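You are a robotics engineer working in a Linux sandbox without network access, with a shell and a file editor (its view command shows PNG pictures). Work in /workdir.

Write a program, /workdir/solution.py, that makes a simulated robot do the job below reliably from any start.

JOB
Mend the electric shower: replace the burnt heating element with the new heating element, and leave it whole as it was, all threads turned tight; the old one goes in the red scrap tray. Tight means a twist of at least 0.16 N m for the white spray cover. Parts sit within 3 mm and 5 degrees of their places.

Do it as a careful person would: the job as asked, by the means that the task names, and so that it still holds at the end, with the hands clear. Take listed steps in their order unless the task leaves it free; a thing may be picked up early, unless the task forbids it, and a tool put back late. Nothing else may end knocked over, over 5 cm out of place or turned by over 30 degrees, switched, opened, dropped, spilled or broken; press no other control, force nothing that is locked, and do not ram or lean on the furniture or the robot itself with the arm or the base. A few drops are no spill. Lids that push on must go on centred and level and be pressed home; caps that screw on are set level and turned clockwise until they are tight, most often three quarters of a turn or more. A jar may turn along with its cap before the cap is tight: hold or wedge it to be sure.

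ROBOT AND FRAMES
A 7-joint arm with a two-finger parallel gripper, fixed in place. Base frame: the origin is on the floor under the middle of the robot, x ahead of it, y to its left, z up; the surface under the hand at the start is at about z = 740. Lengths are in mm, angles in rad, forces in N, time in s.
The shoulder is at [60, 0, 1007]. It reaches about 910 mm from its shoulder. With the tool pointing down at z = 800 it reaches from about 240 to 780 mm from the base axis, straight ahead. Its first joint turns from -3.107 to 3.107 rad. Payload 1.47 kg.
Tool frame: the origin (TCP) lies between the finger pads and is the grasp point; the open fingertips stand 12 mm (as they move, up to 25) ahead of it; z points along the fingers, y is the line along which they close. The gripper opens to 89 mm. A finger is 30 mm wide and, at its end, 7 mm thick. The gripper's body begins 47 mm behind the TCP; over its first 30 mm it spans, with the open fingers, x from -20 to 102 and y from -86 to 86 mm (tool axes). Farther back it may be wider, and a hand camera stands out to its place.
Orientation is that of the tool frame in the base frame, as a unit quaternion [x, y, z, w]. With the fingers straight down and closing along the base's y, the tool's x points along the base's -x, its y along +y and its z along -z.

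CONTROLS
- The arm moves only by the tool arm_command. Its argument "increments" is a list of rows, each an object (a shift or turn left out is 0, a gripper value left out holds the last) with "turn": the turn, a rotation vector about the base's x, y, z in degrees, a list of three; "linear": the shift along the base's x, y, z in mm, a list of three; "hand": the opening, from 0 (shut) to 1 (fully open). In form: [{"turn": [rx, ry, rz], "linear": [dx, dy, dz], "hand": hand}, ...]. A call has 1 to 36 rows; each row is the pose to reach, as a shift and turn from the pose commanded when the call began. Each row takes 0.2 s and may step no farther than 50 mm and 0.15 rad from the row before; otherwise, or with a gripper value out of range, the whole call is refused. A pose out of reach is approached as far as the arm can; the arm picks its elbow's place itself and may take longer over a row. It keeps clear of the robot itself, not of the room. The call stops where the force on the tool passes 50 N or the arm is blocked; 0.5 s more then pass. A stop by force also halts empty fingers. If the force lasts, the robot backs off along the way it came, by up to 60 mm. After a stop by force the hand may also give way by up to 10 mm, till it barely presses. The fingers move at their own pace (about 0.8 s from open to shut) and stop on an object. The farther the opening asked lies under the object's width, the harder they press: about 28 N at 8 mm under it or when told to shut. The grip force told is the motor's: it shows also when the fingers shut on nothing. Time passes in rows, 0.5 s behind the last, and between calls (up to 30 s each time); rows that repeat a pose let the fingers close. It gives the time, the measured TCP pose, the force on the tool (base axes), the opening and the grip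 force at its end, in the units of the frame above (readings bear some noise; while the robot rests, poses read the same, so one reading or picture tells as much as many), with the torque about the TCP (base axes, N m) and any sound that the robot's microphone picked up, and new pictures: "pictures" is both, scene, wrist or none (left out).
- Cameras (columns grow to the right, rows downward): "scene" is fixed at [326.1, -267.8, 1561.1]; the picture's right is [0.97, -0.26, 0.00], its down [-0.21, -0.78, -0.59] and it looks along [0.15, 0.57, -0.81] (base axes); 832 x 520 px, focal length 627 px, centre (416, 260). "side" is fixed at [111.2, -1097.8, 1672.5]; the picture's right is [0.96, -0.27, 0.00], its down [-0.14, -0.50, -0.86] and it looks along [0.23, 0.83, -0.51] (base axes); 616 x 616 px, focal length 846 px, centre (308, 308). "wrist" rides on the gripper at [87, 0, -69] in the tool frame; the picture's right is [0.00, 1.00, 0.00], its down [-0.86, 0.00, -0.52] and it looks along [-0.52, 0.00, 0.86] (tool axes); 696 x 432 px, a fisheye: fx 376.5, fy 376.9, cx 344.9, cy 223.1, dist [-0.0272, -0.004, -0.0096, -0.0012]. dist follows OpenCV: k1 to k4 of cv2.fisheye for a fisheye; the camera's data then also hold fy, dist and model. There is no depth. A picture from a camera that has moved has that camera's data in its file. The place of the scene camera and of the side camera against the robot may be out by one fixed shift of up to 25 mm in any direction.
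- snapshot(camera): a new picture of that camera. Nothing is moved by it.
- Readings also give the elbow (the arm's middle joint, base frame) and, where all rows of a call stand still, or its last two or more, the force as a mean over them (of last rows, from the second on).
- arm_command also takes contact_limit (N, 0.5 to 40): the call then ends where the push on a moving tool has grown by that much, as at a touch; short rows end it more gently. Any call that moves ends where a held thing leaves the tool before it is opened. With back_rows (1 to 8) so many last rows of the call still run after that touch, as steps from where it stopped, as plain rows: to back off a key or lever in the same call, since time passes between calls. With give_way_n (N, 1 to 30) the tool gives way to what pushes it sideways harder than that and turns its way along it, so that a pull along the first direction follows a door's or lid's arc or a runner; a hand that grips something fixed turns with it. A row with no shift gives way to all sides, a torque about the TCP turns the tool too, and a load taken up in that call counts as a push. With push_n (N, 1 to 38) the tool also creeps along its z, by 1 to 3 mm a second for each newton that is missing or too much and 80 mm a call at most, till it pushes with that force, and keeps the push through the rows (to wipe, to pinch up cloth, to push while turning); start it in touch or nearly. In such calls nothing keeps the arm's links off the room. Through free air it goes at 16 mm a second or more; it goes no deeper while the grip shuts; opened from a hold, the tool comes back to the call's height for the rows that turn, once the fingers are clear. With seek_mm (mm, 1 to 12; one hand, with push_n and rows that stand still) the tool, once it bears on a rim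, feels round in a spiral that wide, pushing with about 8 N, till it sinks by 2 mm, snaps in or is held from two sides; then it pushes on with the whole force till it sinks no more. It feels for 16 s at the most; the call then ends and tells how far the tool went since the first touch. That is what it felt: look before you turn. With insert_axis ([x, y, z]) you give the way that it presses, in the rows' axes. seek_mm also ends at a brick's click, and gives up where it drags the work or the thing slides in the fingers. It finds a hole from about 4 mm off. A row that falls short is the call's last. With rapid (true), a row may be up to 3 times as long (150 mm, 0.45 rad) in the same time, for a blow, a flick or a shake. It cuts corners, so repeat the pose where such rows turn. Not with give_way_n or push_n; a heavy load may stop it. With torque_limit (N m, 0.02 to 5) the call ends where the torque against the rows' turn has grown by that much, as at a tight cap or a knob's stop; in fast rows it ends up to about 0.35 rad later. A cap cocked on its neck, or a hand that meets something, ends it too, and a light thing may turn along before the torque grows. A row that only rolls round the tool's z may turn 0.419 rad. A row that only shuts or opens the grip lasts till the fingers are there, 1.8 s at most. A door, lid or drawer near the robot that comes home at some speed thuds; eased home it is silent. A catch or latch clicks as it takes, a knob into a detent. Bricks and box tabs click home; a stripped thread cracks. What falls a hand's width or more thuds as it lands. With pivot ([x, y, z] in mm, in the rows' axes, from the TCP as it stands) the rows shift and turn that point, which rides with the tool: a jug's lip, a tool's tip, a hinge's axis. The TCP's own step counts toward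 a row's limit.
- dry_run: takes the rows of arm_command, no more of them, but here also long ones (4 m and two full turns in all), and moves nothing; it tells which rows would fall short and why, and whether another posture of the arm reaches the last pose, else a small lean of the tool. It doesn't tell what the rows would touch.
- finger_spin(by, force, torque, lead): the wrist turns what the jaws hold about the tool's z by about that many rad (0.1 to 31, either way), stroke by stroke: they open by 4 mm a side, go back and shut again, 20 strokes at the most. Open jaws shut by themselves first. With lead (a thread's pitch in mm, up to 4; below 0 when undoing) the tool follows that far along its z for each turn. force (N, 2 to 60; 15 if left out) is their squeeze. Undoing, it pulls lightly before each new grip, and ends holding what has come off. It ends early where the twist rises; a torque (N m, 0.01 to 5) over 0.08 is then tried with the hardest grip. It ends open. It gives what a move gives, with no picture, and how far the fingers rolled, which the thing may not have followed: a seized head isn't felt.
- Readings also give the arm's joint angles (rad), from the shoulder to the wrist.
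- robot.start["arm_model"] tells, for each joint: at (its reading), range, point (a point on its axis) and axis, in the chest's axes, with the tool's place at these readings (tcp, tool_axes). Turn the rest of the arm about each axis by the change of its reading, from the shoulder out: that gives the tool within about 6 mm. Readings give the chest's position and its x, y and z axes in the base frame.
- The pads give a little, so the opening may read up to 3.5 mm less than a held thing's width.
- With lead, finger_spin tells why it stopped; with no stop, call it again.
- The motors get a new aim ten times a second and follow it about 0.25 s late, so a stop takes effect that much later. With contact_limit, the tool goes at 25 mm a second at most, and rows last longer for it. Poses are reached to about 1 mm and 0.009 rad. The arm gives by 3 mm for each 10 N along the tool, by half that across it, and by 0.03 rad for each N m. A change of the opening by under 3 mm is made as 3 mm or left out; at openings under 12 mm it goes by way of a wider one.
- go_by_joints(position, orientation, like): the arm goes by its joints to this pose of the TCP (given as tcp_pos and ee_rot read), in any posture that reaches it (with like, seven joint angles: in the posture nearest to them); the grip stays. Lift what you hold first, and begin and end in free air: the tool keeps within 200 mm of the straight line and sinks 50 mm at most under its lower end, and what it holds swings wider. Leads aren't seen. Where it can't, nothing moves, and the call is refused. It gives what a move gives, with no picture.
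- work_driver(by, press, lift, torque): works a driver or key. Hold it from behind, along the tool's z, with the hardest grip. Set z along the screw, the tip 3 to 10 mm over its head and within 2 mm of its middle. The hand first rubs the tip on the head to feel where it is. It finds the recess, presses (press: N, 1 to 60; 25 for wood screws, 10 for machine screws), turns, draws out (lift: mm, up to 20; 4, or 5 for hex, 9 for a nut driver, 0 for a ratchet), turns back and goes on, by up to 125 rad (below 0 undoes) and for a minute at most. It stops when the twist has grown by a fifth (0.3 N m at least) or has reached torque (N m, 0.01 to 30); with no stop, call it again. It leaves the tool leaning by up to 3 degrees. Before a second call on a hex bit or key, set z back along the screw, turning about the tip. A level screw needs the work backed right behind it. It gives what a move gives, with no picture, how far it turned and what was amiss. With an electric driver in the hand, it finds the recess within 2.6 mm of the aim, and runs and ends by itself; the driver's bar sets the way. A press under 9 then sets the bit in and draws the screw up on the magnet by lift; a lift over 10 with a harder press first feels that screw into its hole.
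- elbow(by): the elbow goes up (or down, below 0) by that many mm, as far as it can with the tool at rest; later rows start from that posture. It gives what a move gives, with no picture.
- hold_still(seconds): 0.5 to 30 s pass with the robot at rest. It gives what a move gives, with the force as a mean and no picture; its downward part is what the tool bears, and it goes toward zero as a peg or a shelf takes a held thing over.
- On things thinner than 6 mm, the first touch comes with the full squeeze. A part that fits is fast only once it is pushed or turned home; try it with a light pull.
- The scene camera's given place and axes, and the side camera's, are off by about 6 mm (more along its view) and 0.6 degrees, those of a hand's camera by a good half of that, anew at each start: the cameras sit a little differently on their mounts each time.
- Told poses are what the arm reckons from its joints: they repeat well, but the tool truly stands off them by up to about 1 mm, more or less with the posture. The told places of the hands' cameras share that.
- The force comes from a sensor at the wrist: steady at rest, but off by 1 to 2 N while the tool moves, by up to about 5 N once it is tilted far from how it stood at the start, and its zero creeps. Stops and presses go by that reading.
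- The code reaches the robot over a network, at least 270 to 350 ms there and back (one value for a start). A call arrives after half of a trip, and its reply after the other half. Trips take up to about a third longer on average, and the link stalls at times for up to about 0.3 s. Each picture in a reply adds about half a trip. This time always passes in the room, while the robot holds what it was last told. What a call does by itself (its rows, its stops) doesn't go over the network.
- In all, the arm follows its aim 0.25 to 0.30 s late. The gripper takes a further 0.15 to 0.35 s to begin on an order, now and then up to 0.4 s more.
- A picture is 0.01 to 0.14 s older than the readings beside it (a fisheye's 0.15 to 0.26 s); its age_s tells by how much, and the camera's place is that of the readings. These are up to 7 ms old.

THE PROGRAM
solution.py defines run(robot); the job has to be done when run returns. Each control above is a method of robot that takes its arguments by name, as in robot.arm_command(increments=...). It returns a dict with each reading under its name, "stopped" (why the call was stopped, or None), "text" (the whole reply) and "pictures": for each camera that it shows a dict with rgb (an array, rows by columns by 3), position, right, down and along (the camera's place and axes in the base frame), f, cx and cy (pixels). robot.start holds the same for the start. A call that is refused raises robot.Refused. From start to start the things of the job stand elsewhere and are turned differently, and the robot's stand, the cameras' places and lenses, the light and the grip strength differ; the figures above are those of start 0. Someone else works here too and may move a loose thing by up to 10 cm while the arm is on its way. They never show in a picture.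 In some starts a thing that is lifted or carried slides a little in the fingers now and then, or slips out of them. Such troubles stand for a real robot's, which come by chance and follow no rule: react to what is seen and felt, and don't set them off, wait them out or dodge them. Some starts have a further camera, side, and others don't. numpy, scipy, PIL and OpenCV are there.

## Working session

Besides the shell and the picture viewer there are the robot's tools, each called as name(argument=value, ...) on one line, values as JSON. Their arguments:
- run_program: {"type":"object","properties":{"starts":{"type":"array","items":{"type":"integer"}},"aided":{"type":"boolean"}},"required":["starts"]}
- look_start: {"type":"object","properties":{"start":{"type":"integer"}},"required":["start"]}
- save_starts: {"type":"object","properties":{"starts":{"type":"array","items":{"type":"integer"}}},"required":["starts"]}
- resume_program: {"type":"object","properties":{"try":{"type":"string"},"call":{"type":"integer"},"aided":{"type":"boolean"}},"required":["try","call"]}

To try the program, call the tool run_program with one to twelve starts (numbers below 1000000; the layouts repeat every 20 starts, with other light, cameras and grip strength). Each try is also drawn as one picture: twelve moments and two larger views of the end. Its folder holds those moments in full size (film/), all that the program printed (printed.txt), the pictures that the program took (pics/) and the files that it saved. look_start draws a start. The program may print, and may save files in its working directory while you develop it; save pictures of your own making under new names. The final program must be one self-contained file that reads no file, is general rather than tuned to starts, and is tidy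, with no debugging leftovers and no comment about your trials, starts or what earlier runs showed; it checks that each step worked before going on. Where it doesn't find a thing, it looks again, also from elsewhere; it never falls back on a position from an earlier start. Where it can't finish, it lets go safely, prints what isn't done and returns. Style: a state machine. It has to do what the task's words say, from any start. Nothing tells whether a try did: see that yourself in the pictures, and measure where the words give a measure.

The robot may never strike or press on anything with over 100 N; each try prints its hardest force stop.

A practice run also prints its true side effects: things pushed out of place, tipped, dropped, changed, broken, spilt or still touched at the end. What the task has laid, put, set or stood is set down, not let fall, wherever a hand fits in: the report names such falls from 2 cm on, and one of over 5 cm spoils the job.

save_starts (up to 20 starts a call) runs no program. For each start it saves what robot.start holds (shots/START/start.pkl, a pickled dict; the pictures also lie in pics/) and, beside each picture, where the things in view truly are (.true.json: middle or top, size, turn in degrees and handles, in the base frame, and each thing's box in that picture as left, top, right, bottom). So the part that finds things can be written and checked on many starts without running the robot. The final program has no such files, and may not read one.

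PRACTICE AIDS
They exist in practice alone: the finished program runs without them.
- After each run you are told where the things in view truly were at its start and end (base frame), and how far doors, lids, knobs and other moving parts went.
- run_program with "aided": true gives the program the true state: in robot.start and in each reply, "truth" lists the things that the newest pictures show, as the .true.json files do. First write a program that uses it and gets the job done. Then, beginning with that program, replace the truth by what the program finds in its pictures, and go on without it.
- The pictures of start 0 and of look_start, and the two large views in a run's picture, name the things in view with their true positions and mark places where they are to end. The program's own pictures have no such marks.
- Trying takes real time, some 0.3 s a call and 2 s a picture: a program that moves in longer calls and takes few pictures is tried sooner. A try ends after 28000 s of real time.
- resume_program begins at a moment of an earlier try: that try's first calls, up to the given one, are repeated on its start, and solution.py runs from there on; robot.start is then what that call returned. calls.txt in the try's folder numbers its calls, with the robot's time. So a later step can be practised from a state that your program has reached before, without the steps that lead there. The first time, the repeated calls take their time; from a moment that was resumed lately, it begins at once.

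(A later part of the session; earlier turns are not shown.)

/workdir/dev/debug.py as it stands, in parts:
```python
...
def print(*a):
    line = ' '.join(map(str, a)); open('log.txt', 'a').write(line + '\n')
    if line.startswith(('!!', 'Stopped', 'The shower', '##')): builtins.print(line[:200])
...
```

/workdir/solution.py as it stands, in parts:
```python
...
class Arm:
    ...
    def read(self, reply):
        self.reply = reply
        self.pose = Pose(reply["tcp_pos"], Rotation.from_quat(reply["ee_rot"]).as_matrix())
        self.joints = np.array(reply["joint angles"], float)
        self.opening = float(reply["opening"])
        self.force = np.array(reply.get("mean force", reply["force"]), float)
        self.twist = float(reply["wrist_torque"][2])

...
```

run_program(starts=[630,631,632,633,634,635,636,637,638,639])

```text
start 630: the program ran to its end; ended at 693 s after 304 calls; force stops 0; side effects: none; picture: runs/061_start630/film.png
truly, at the start (base frame, mm): new heating element middle [525.0, 455.0, 749.0], turned -87.0 degrees; white spray cover middle [570.0, 350.0, 850.0], turned -90.0 degrees; red scrap tray top [402.0, 239.0, 744.0], turned -116.0 degrees
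truly, at the end (base frame, mm): new heating element middle [570.0, 350.0, 838.0], turned 91.0 degrees; white spray cover middle [570.0, 350.0, 850.0], turned 152.0 degrees; burnt heating element middle [406.0, 252.0, 753.0], turned 154.0 degrees; red scrap tray top [402.0, 239.0, 744.0], turned -116.0 degrees; red scrap tray middle [402.0, 239.0, 754.0], turned -116.0 degrees; element board middle [510.0, 540.0, 749.0], turned -90.0 degrees; leaflet middle [805.0, 634.0, 873.0], turned -89.0 degrees
The shower is mended.

start 631: the program ran to its end; ended at 730 s after 323 calls; force stops 0; side effects: none; picture: runs/061_start631/film.png
truly, at the start (base frame, mm): new heating element middle [444.0, 453.0, 749.0], turned 71.0 degrees; white spray cover middle [570.0, 300.0, 850.0], turned -90.0 degrees; red scrap tray top [461.0, 107.0, 744.0], turned -122.0 degrees
truly, at the end (base frame, mm): new heating element middle [570.0, 300.0, 838.0], turned 89.0 degrees; white spray cover middle [570.0, 300.0, 850.0], turned 156.0 degrees; burnt heating element middle [468.0, 115.0, 753.0], turned 148.0 degrees; red scrap tray top [461.0, 107.0, 744.0], turned -122.0 degrees; element board middle [510.0, 490.0, 749.0], turned -90.0 degrees; red scrap tray middle [461.0, 107.0, 754.0], turned -122.0 degrees; leaflet middle [831.0, 429.0, 873.0], turned -83.0 degrees
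The shower is mended.

start 632: the program ran to its end; ended at 633 s after 281 calls; force stops 0; side effects: none; picture: runs/061_start632/film.png
truly, at the start (base frame, mm): new heating element middle [599.0, 438.0, 749.0], turned -119.0 degrees; white spray cover middle [570.0, 250.0, 850.0], turned -90.0 degrees; red scrap tray top [417.0, 95.0, 744.0], turned -122.0 degrees; red scrap tray middle [417.0, 95.0, 754.0], turned -122.0 degrees
truly, at the end (base frame, mm): new heating element middle [570.0, 250.0, 838.0], turned 91.0 degrees; white spray cover middle [570.0, 250.0, 850.0], turned 161.0 degrees; burnt heating element middle [425.0, 103.0, 753.0], turned 148.0 degrees; red scrap tray top [417.0, 95.0, 744.0], turned -122.0 degrees; element board middle [510.0, 440.0, 749.0], turned -90.0 degrees; red scrap tray middle [417.0, 95.0, 754.0], turned -122.0 degrees; leaflet middle [849.0, 430.0, 873.0], turned -82.0 degrees
The shower is mended.

start 633: the program ran to its end; ended at 707 s after 320 calls; force stops 0; side effects: none; picture: runs/061_start633/film.png
truly, at the start (base frame, mm): new heating element middle [604.0, 521.0, 749.0], turned -71.0 degrees; white spray cover middle [570.0, 350.0, 850.0], turned -90.0 degrees; red scrap tray top [419.0, 161.0, 744.0], turned -111.0 degrees; red scrap tray middle [419.0, 161.0, 754.0], turned -111.0 degrees; element board middle [510.0, 540.0, 749.0], turned -90.0 degrees
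truly, at the end (base frame, mm): new heating element middle [570.0, 350.0, 838.0], turned 88.0 degrees; white spray cover middle [570.0, 350.0, 850.0], turned 149.0 degrees; burnt heating element middle [419.0, 166.0, 753.0], turned 161.0 degrees; red scrap tray top [419.0, 161.0, 744.0], turned -111.0 degrees; leaflet middle [779.0, 471.0, 873.0], turned -82.0 degrees; element board middle [510.0, 540.0, 749.0], turned -90.0 degrees; red scrap tray middle [419.0, 161.0, 754.0], turned -111.0 degrees
The shower is mended.

start 634: the program ran to its end; ended at 719 s after 315 calls; force stops 0; side effects: none; picture: runs/061_start634/film.png
truly, at the start (base frame, mm): new heating element middle [594.0, 604.0, 749.0], turned -46.0 degrees; white spray cover middle [570.0, 400.0, 850.0], turned -90.0 degrees; red scrap tray top [521.0, 170.0, 744.0], turned -87.0 degrees; red scrap tray middle [521.0, 170.0, 754.0], turned -87.0 degrees
truly, at the end (base frame, mm): new heating element middle [570.0, 400.0, 838.0], turned 90.0 degrees; white spray cover middle [570.0, 400.0, 850.0], turned 151.0 degrees; burnt heating element middle [522.0, 160.0, 753.0], turned 3.0 degrees; red scrap tray top [521.0, 170.0, 744.0], turned -87.0 degrees; element board middle [510.0, 590.0, 749.0], turned -90.0 degrees; red scrap tray middle [521.0, 170.0, 754.0], turned -87.0 degrees; leaflet middle [845.0, 591.0, 873.0], turned -86.0 degrees
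The shower is mended.

start 635: the program ran to its end; ended at 695 s after 305 calls; force stops 0; side effects: none; picture: runs/061_start635/film.png
truly, at the start (base frame, mm): new heating element middle [473.0, 317.0, 749.0], turned -19.0 degrees; white spray cover middle [570.0, 300.0, 850.0], turned -90.0 degrees; red scrap tray top [509.0, 115.0, 744.0], turned -99.0 degrees; red scrap tray middle [509.0, 115.0, 754.0], turned -99.0 degrees
truly, at the end (base frame, mm): new heating element middle [570.0, 300.0, 838.0], turned 91.0 degrees; white spray cover middle [570.0, 300.0, 850.0], turned 149.0 degrees; burnt heating element middle [516.0, 113.0, 753.0], turned 83.0 degrees; red scrap tray top [509.0, 115.0, 744.0], turned -99.0 degrees; red scrap tray middle [509.0, 115.0, 754.0], turned -99.0 degrees; element board middle [510.0, 490.0, 749.0], turned -90.0 degrees; leaflet middle [879.0, 538.0, 873.0], turned -92.0 degrees
The shower is mended.

start 636: the program ran to its end; ended at 737 s after 320 calls; force stops 0; side effects: none; picture: runs/061_start636/film.png
truly, at the start (base frame, mm): new heating element middle [437.0, 349.0, 749.0], turned -108.0 degrees; white spray cover middle [570.0, 250.0, 850.0], turned -90.0 degrees; red scrap tray top [505.0, 56.0, 744.0], turned -119.0 degrees
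truly, at the end (base frame, mm): new heating element middle [570.0, 250.0, 838.0], turned 90.0 degrees; white spray cover middle [570.0, 250.0, 850.0], turned 162.0 degrees; burnt heating element middle [502.0, 45.0, 753.0], turned -28.0 degrees; red scrap tray top [505.0, 56.0, 744.0], turned -119.0 degrees; red scrap tray middle [505.0, 56.0, 754.0], turned -119.0 degrees; element board middle [510.0, 440.0, 749.0], turned -90.0 degrees; leaflet middle [867.0, 526.0, 873.0], turned -94.0 degrees
The shower is mended.

start 637: the program ran to its end; ended at 923 s after 406 calls; force stops 0; side effects: none; picture: runs/061_start637/film.png
truly, at the start (base frame, mm): new heating element middle [457.0, 364.0, 749.0], turned -32.0 degrees; white spray cover middle [570.0, 350.0, 850.0], turned -90.0 degrees; red scrap tray top [580.0, 101.0, 744.0], turned -57.0 degrees
truly, at the end (base frame, mm): new heating element middle [570.0, 350.0, 838.0], turned 90.0 degrees; white spray cover middle [570.0, 350.0, 850.0], turned 17.0 degrees; burnt heating element middle [584.0, 100.0, 753.0], turned 33.0 degrees; red scrap tray top [580.0, 101.0, 744.0], turned -57.0 degrees; element board middle [510.0, 540.0, 749.0], turned -90.0 degrees; red scrap tray middle [580.0, 101.0, 754.0], turned -57.0 degrees; leaflet middle [788.0, 628.0, 873.0], turned -78.0 degrees
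The shower is mended.

start 638: the program ran to its end; ended at 646 s after 294 calls; force stops 0; side effects: none; picture: runs/061_start638/film.png
truly, at the start (base frame, mm): new heating element middle [435.0, 387.0, 749.0], turned -11.0 degrees; white spray cover middle [570.0, 250.0, 850.0], turned -90.0 degrees; red scrap tray top [471.0, 55.0, 744.0], turned -100.0 degrees; element board middle [510.0, 440.0, 749.0], turned -90.0 degrees
truly, at the end (base frame, mm): new heating element middle [570.0, 250.0, 838.0], turned 90.0 degrees; white spray cover middle [570.0, 250.0, 850.0], turned 161.0 degrees; burnt heating element middle [471.0, 44.0, 753.0], turned -10.0 degrees; red scrap tray top [471.0, 55.0, 744.0], turned -100.0 degrees; element board middle [510.0, 440.0, 749.0], turned -90.0 degrees; red scrap tray middle [471.0, 55.0, 754.0], turned -100.0 degrees; leaflet middle [771.0, 449.0, 873.0], turned -82.0 degrees
The shower is mended.

start 639: the program ran to its end; ended at 730 s after 308 calls; force stops 0; side effects: none; picture: runs/061_start639/film.png
truly, at the start (base frame, mm): new heating element middle [464.0, 341.0, 749.0], turned -61.0 degrees; white spray cover middle [570.0, 250.0, 850.0], turned -90.0 degrees; red scrap tray top [425.0, 50.0, 744.0], turned -110.0 degrees
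truly, at the end (base frame, mm): new heating element middle [570.0, 250.0, 838.0], turned 89.0 degrees; white spray cover middle [570.0, 250.0, 850.0], turned 157.0 degrees; burnt heating element middle [426.0, 58.0, 753.0], turned 161.0 degrees; red scrap tray top [425.0, 50.0, 744.0], turned -110.0 degrees; element board middle [510.0, 440.0, 749.0], turned -90.0 degrees; red scrap tray middle [425.0, 50.0, 754.0], turned -110.0 degrees; leaflet middle [808.0, 478.0, 873.0], turned -79.0 degrees
The shower is mended.
```

```bash
cd /workdir/runs; for r in 060_* 061_*; do echo "${r#*start} snaps $(grep -c snapshot $r/calls.txt) : $(awk '{ if ($4=="snapshot") {printf "%d ", n; n=0} else n++ } END {print n}' $r/calls.txt | cut -d' ' -f16-)"; done; cmp /workdir/solution.py 061_start639/solution.py && echo same
```

```text
620 snaps 51 : 1 58 15 15 10 1 1 1 1 1 1 1 14 1 1 1 17 1 4 3 16 27 6 5 16 8 1 1 1 1 1 1 6 4 4 51 0
621 snaps 40 : 1 49 15 15 9 1 1 1 1 1 1 1 14 1 1 2 16 24 6 7 16 6 7 4 50 0
622 snaps 40 : 1 55 15 15 7 1 1 1 1 1 1 2 16 1 1 1 18 20 6 3 16 6 7 4 49 0
623 snaps 40 : 1 51 15 15 11 1 1 1 1 1 1 1 15 1 4 1 18 24 6 7 16 6 4 4 45 0
624 snaps 40 : 1 60 15 15 7 1 1 1 1 1 1 1 15 1 1 2 16 24 6 7 16 6 7 4 57 0
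625 snaps 47 : 1 56 15 15 10 1 1 1 1 1 1 1 14 1 1 1 16 27 9 3 16 10 1 2 1 1 2 1 6 7 4 47 0
626 snaps 36 : 1 55 15 15 7 1 1 1 1 1 1 1 18 22 6 4 16 7 7 4 49 0
627 snaps 40 : 1 60 15 15 7 1 1 1 1 1 1 1 15 1 1 2 15 27 6 3 16 6 3 4 47 0
628 snaps 40 : 1 52 15 15 7 1 1 1 1 1 1 2 16 1 1 1 15 20 6 6 16 6 5 4 57 0
629 snaps 40 : 1 48 15 15 7 1 1 1 1 1 1 1 14 1 1 2 13 24 6 7 16 6 3 4 49 0
630 snaps 40 : 1 53 15 15 11 1 1 1 1 1 1 1 14 1 1 1 17 20 6 3 16 6 7 4 46 0
631 snaps 40 : 1 59 15 15 7 1 1 1 1 1 1 2 15 1 1 1 17 31 6 7 16 6 3 4 49 0
632 snaps 36 : 1 51 15 15 7 1 1 1 1 1 1 1 18 24 6 7 16 6 4 4 44 0
633 snaps 47 : 1 43 15 15 7 1 1 1 1 1 1 1 14 1 1 1 18 24 6 7 16 8 1 1 1 1 1 1 6 7 4 46 0
634 snaps 40 : 1 59 15 15 7 1 1 1 1 1 1 1 15 1 4 1 16 21 6 7 16 6 7 4 47 0
635 snaps 36 : 1 58 15 15 9 1 1 1 1 1 1 1 17 27 6 7 16 6 7 4 53 0
636 snaps 41 : 1 59 15 15 7 1 1 1 4 1 1 1 15 9 1 1 1 18 24 6 3 16 6 7 4 41 0
637 snaps 61 : 1 66 1 2 1 1 1 1 1 1 13 10 1 1 1 2 9 1 1 1 2 7 6 1 1 10 15 7 1 1 1 1 1 1 1 18 8 8 22 6 7 16 6 5 4 48 0
638 snaps 36 : 1 55 15 15 7 1 1 1 1 1 1 1 13 35 6 7 16 6 3 4 48 0
639 snaps 40 : 1 50 15 15 7 1 1 1 1 1 1 1 14 1 1 1 15 24 6 7 16 6 7 4 50 0
same
```

View /workdir/runs/061_start637/film.png

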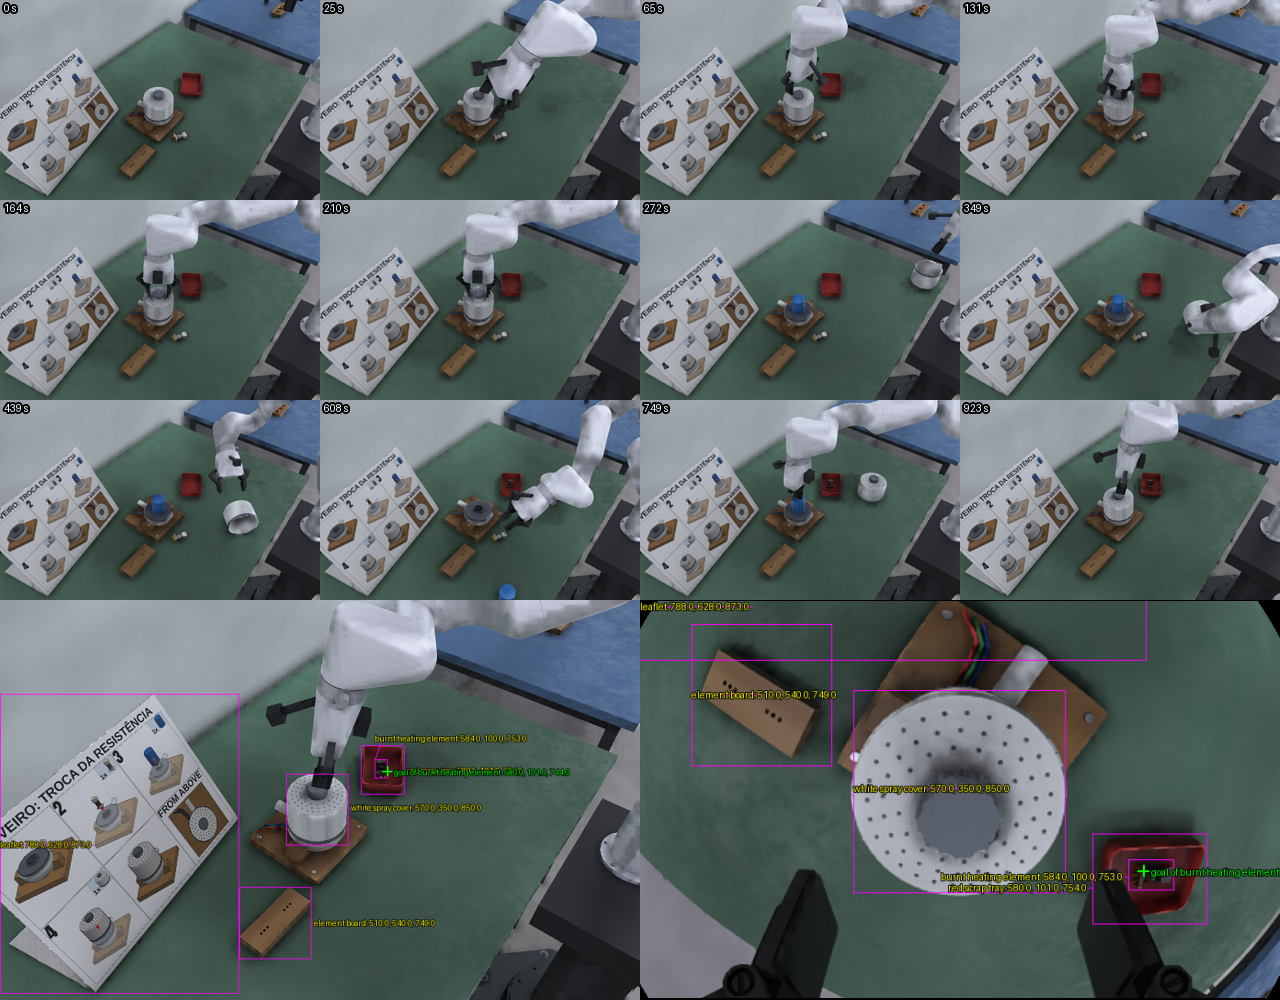

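```bash
cd /workdir && cmp solution.py dev/final_v3.py && echo same && wc -l solution.py && python3 -c "import ast;ast.parse(open('solution.py').read());print('parses')" && mkdir -p tmp && python3 dev/tail_mont.py tmp/a.png 060_start620:36:51 060_start625:32:47 061_start633:32:47 061_start636:24:39; ls -la tmp/a.png; cat dev/tail_mont.py
```

```text
same
1748 solution.py
parses
-rw-r--r-- 1 agent agent 3400218 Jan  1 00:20 tmp/a.png
import sys,glob,cv2,numpy as np
def strip(run,a,b):
    fs=sorted(glob.glob(f'/workdir/runs/{run}/pics/*wrist.png'))[1:]
    ims=[]
    for i,f in list(enumerate(fs,1))[a-1:b]:
        im=cv2.resize(cv2.imread(f),(232,144),interpolation=cv2.INTER_AREA)
        im=np.clip(im*1.25,0,255).astype(np.uint8)
        cv2.putText(im,f'{run[-3:]}:{i}',(3,12),0,0.45,(0,255,255),1); ims.append(im)
    while len(ims)%8: ims.append(ims[0]*0)
    return np.vstack([np.hstack(ims[i:i+8]) for i in range(0,len(ims),8)])
out=sys.argv[1]
parts=[strip(*(lambda r,a,b:(r,int(a),int(b)))(*x.split(':'))) for x in sys.argv[2:]]
cv2.imwrite(out,np.vstack(parts))
```

View /workdir/tmp/a.png

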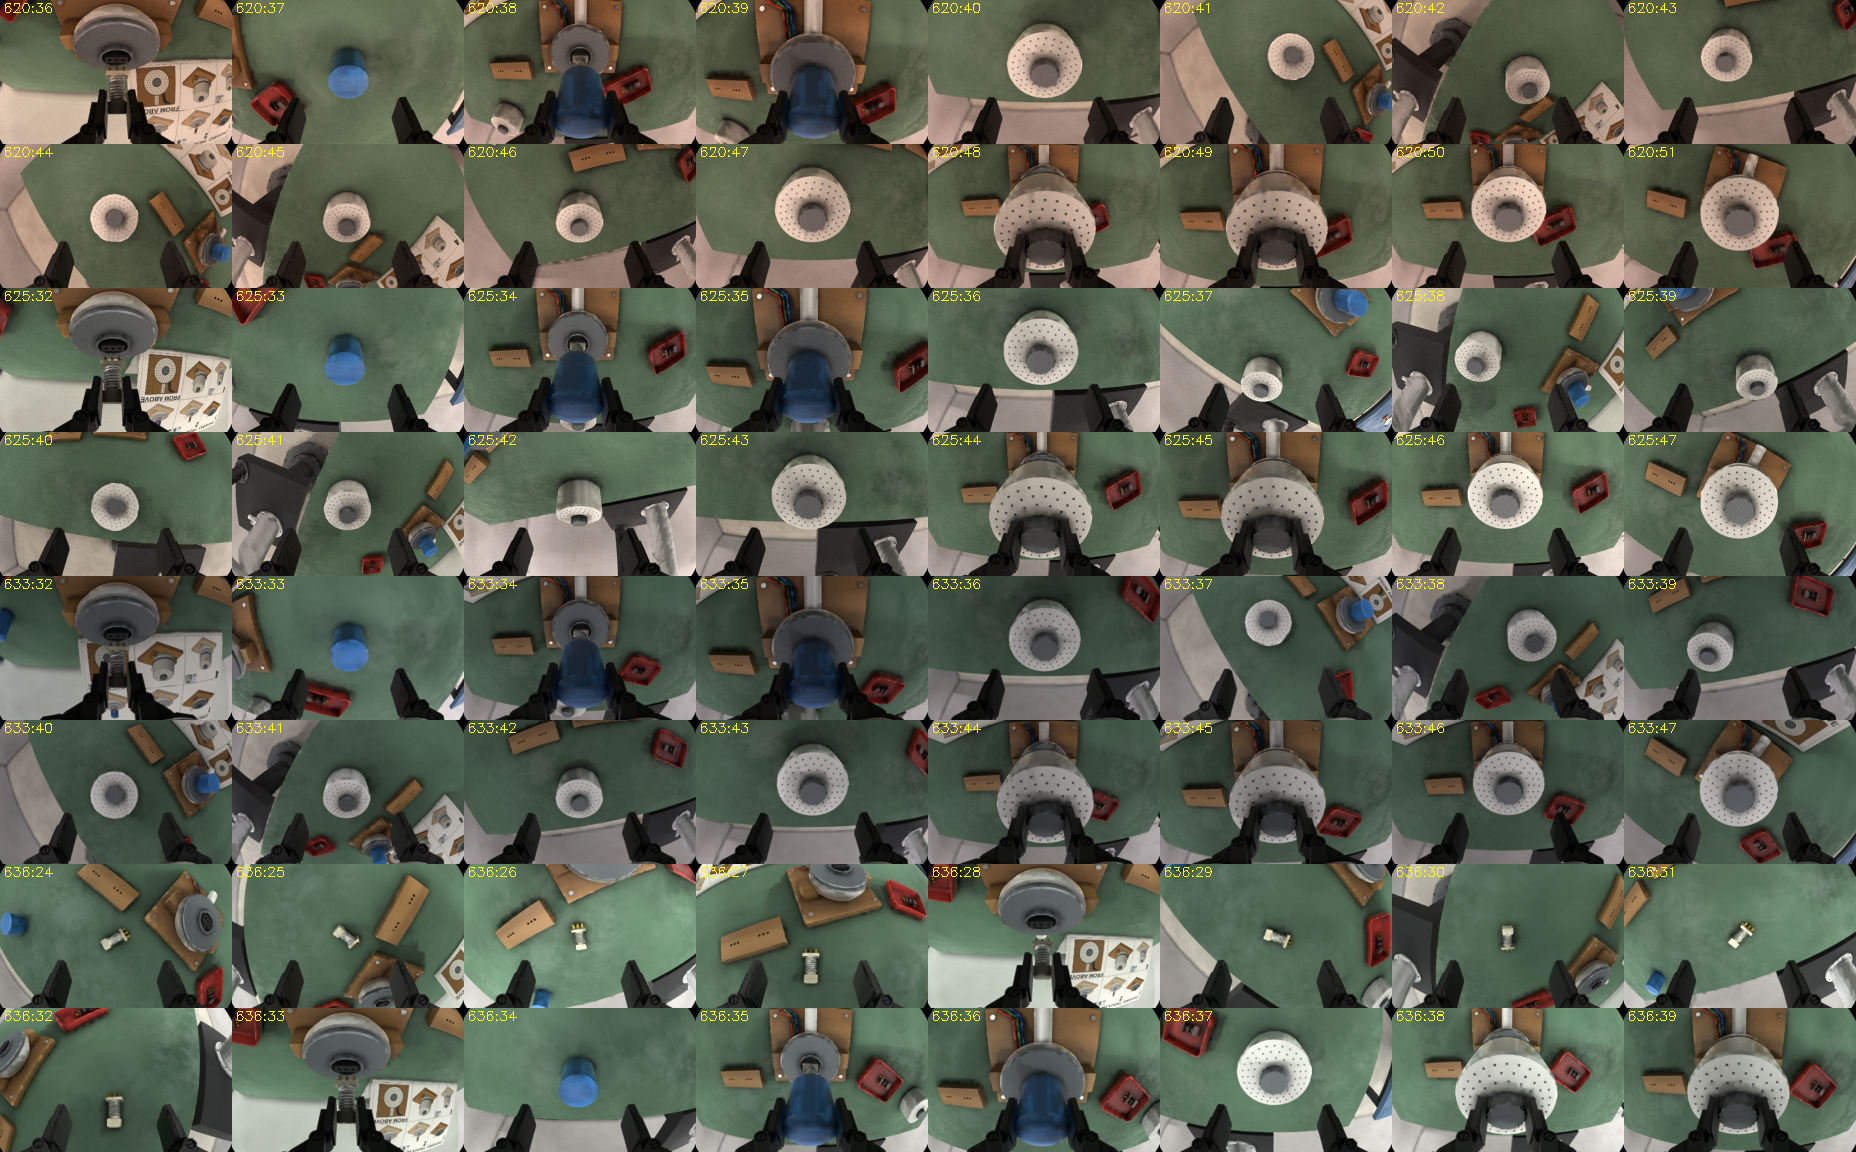

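```bash
cd /workdir/runs && ls -d 060_* 061_* && ls 060_start620 && head -5 060_start620/calls.txt | cut -c1-300 && for r in 060_* 061_*; do echo "$r: calls $(wc -l < $r/calls.txt) printed: $(tr '\n' '|' < $r/printed.txt | cut -c1-200)"; done; grep -il "left the\|thud\|slip" 060_*/*.txt 061_*/*.txt
```

```text
060_start620
060_start621
060_start622
060_start623
060_start624
060_start625
060_start626
060_start627
060_start628
060_start629
061_start630
061_start631
061_start632
061_start633
061_start634
061_start635
061_start636
061_start637
061_start638
061_start639
calls.txt
film
film.png
pics
printed.txt
solution.py
1 4.8 s arm_command
2 5.3 s snapshot
3 8.5 s arm_command
4 8.8 s snapshot
5 11.7 s arm_command
060_start620: calls 368 printed: The shower is mended.|
060_start621: calls 311 printed: The shower is mended.|
060_start622: calls 309 printed: The shower is mended.|
060_start623: calls 311 printed: The shower is mended.|
060_start624: calls 328 printed: The shower is mended.|
060_start625: calls 342 printed: The shower is mended.|
060_start626: calls 290 printed: The shower is mended.|
060_start627: calls 312 printed: The shower is mended.|
060_start628: calls 312 printed: The shower is mended.|
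060_start629: calls 302 printed: The shower is mended.|
061_start630: calls 304 printed: The shower is mended.|
061_start631: calls 323 printed: The shower is mended.|
061_start632: calls 281 printed: The shower is mended.|
061_start633: calls 320 printed: The shower is mended.|
061_start634: calls 315 printed: The shower is mended.|
061_start635: calls 305 printed: The shower is mended.|
061_start636: calls 320 printed: The shower is mended.|
061_start637: calls 405 printed: The shower is mended.|
061_start638: calls 294 printed: The shower is mended.|
061_start639: calls 308 printed: The shower is mended.|
```

```bash
cd /workdir && python3 dev/tail_mont.py tmp/b.png 061_start636:13:28 060_start620:13:36 && echo ok
```

```text
ok
```

View /workdir/tmp/b.png

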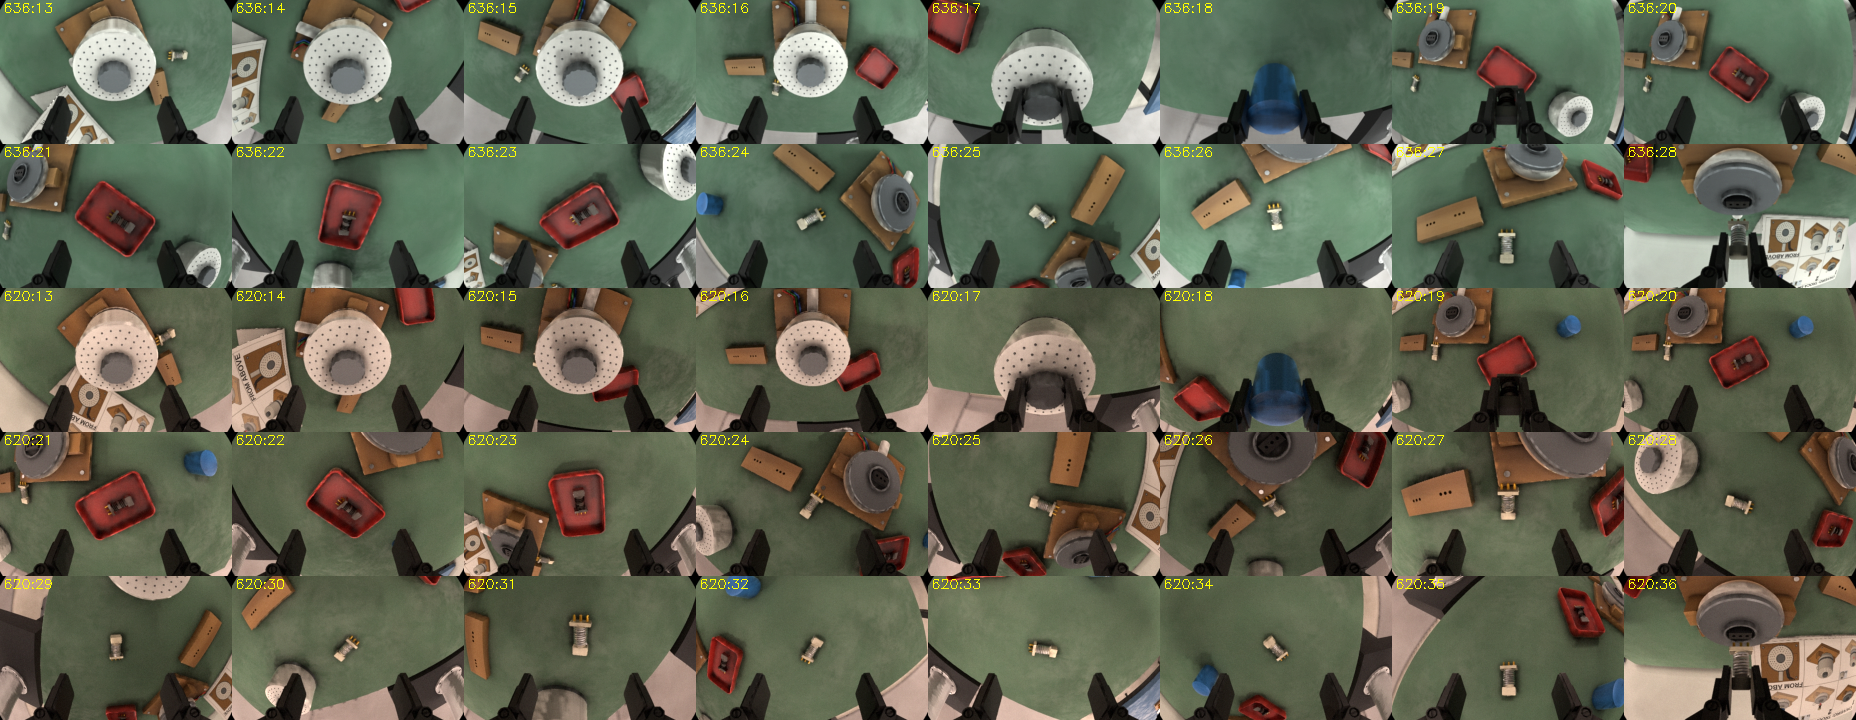

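```bash
cd /workdir && for r in runs/060_* runs/061_*; do cmp -s $r/solution.py solution.py || echo "differs $r"; done; grep -n "^def \|^class \|    def " solution.py | head -150
```

```text
20:class Trouble(Exception):
24:class Impasse(Trouble):
30:def rotation(vector):
35:def rotation_vector(matrix):
39:def turn(axis, degrees):
43:def aligning(vector, target):
50:def direction(heading):
54:def heading_of(vector):
58:def wrap(degrees):
62:def level_distance(a, b):
66:def tilt_of(axis):
71:class Pose:
74:    def __init__(self, p, R=np.eye(3)):
77:    def __matmul__(self, other):
82:    def inverse(self):
85:    def shifted(self, shift):
88:    def at_height(self, z):
91:    def nudged(self, step):
95:    def step_to(self, other):
99:def hand_axes(heading, pitch=0.0, lean=0.0):
105:def hand_with(point_in_hand, place, axes):
110:def straight_way(start, goal, pace=40.0):
117:def box_corners(low, high):
121:def circle(radius, z, count=36):
132:def fingertip(opening):
137:def fingertip_corners(opening):
141:def finger_boxes(opening):
150:class Kinematics:
153:    def __init__(self, start):
166:    def bearing(self, place):
170:    def wrist_distance(self, pose):
173:    def forward(self, q):
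183:    def solve(self, goal, seed):
196:    def excess(self, q):
200:    def follow(self, q, *goals):
210:    def joint_way(self, first, last):
214:    def posture(self, goal, *then):
230:class Arm:
233:    def __init__(self, robot):
240:    def read(self, reply):
248:    def check_hold(self):
253:    def trace(self, poses, opening=None, **limits):
272:    def move(self, goal, pace=40.0, rest=0, **options):
275:    def shift(self, shift, **options):
278:    def strive(self, goal):
287:    def swing(self, goal, posture):
294:    def lower(self, goal, limit=8.0):
301:    def settle(self, goal, within=0.4):
310:    def grip(self, opening):
314:    def bear(self, force, seconds=1.0, **options):
322:class Camera:
325:    def __init__(self, arm):
332:    def look(self, load=()):
337:    def aimed(self, target, distance, heading, pitch):
342:class View:
345:    def __init__(self, picture, hand, opening, camera, load=()):
354:    def eye(self):
357:    def project(self, points):
363:    def ray(self, pixels):
371:    def hit(self, pixels, frame):
376:    def shows(self, materials, grid):
383:    def brightness(self, points):
387:    def clear(self):
397:def ramp(value, zero, one):
401:def log_colour(rgb):
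406:def table_tint(rgb):
419:def table(red, blue, light):
423:def grey(red, blue, light):
427:def white(red, blue, light):
431:def ceramic(red, blue, light):
435:def sooty(red, blue, light):
440:def brass(red, blue, light):
444:def wood(red, blue, light):
448:def red_plastic(red, blue, light):
452:def blue_plastic(red, blue, light):
458:def cylinder(radius, bottom, top, y=0.0):
462:class Shape:
470:    def __init__(self, name, parts, rests=((UP, 0.0),), headings=(0,), tilts=(0,)):
479:    def mark(self):
484:    def paint(self, project, pose, size, eye):
534:def swivel(axis, lever, offset=0 * UP):
539:class Patch:
542:    def __init__(self, view, shape, centre, margin=14.0):
555:    def project(self, points):
559:    def painted(self, pose):
562:    def mismatch(self, pose, blur):
565:    def overlap(self, pose):
572:def fit_shape(views, shape, guess, freedoms, stiffness=0.02, blurs=(5, 2.5, 1.2)):
583:        def mismatch(at):
598:def search(view, shape, surface, cell=2.0):
623:def dark_dots(view, contrast=0.12):
638:def nearest_holes(view, dots, pose):
644:def fit_cover(view, guess, level=True):
675:def calibrate(camera, views, guess, height):
691:    def cover(x):
694:    def errors(x):
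708:def measure(views, shape, guess):
719:def least_agreement(shape):
723:def lumps(views, shape, floor):
739:def fit_freely(views, shape, lump):
745:    def mismatch(pose, blur=4.0):
758:def recognise(views, shape, lump):
769:def recognise_cover(views, guess):
774:def which_element(views, pose):
780:def is_closed_end(view, shape, face):
789:def measure_held(view, shape, in_hand):
808:def find_pins(view, tips):
818:def find_socket(view, socket):
831:class Solid:
834:    def __init__(self, points):
837:    def gaps(self, points):
841:class Bench:
847:    def __init__(self, height):
853:    def put(self, shape, pose):
857:    def take(self, shape):
861:    def surface(self, corner=CORNER, cells=CELLS, cell=CELL):
866:    def lookup(self, chart, points):
870:    def gaps(self, points, skip=()):
875:    def over_table(self, points):
878:    def confine(self, view):
884:    def bears(self, shape, points, within):
889:    def floor(self, point, skip=()):
894:    def chart(self, views):
904:    def clearance(self, points, skip=()):
910:    def spots(self, near, room):
921:def box_surface(low, high, spacing):
934:def finger_points(opening):
938:class Pilot:
945:    def __init__(self, arm, camera, bench):
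949:    def clearance(self, pose, floor=0.0):
953:    def can_work(self, grasp, skip=(), room=9.0):
960:    def is_cramped(self, pose):
964:    def is_roomy(self, grasp):
967:    def ways(self, goal, then):
986:    def unwind(self):
1001:    def travel(self, goal, *then):
1014:    def viewpoint(self, target, distance, side=0.0, pitch=31.0):
1023:    def look_at(self, target, distance, side=0.0, pitch=31.0):
1034:def guises(shape):
1038:class Scout:
1041:    def __init__(self, pilot):
1046:    def sweep(self, side=0.0):
1053:    def candidates(self, shape, views, around=None, rise=0.0, apart=20.0):
1063:    def spot(self, shape, views, around=None):
1067:    def find(self, shape):
1079:    def places(self, shape, side):
1086:    def examine(self, shape, place, side):
1104:    def sightings(self, shape, views, floor):
1116:    def settled(self, shape, views, pose):
1126:    def tell_ends(self, shape, pose):
```

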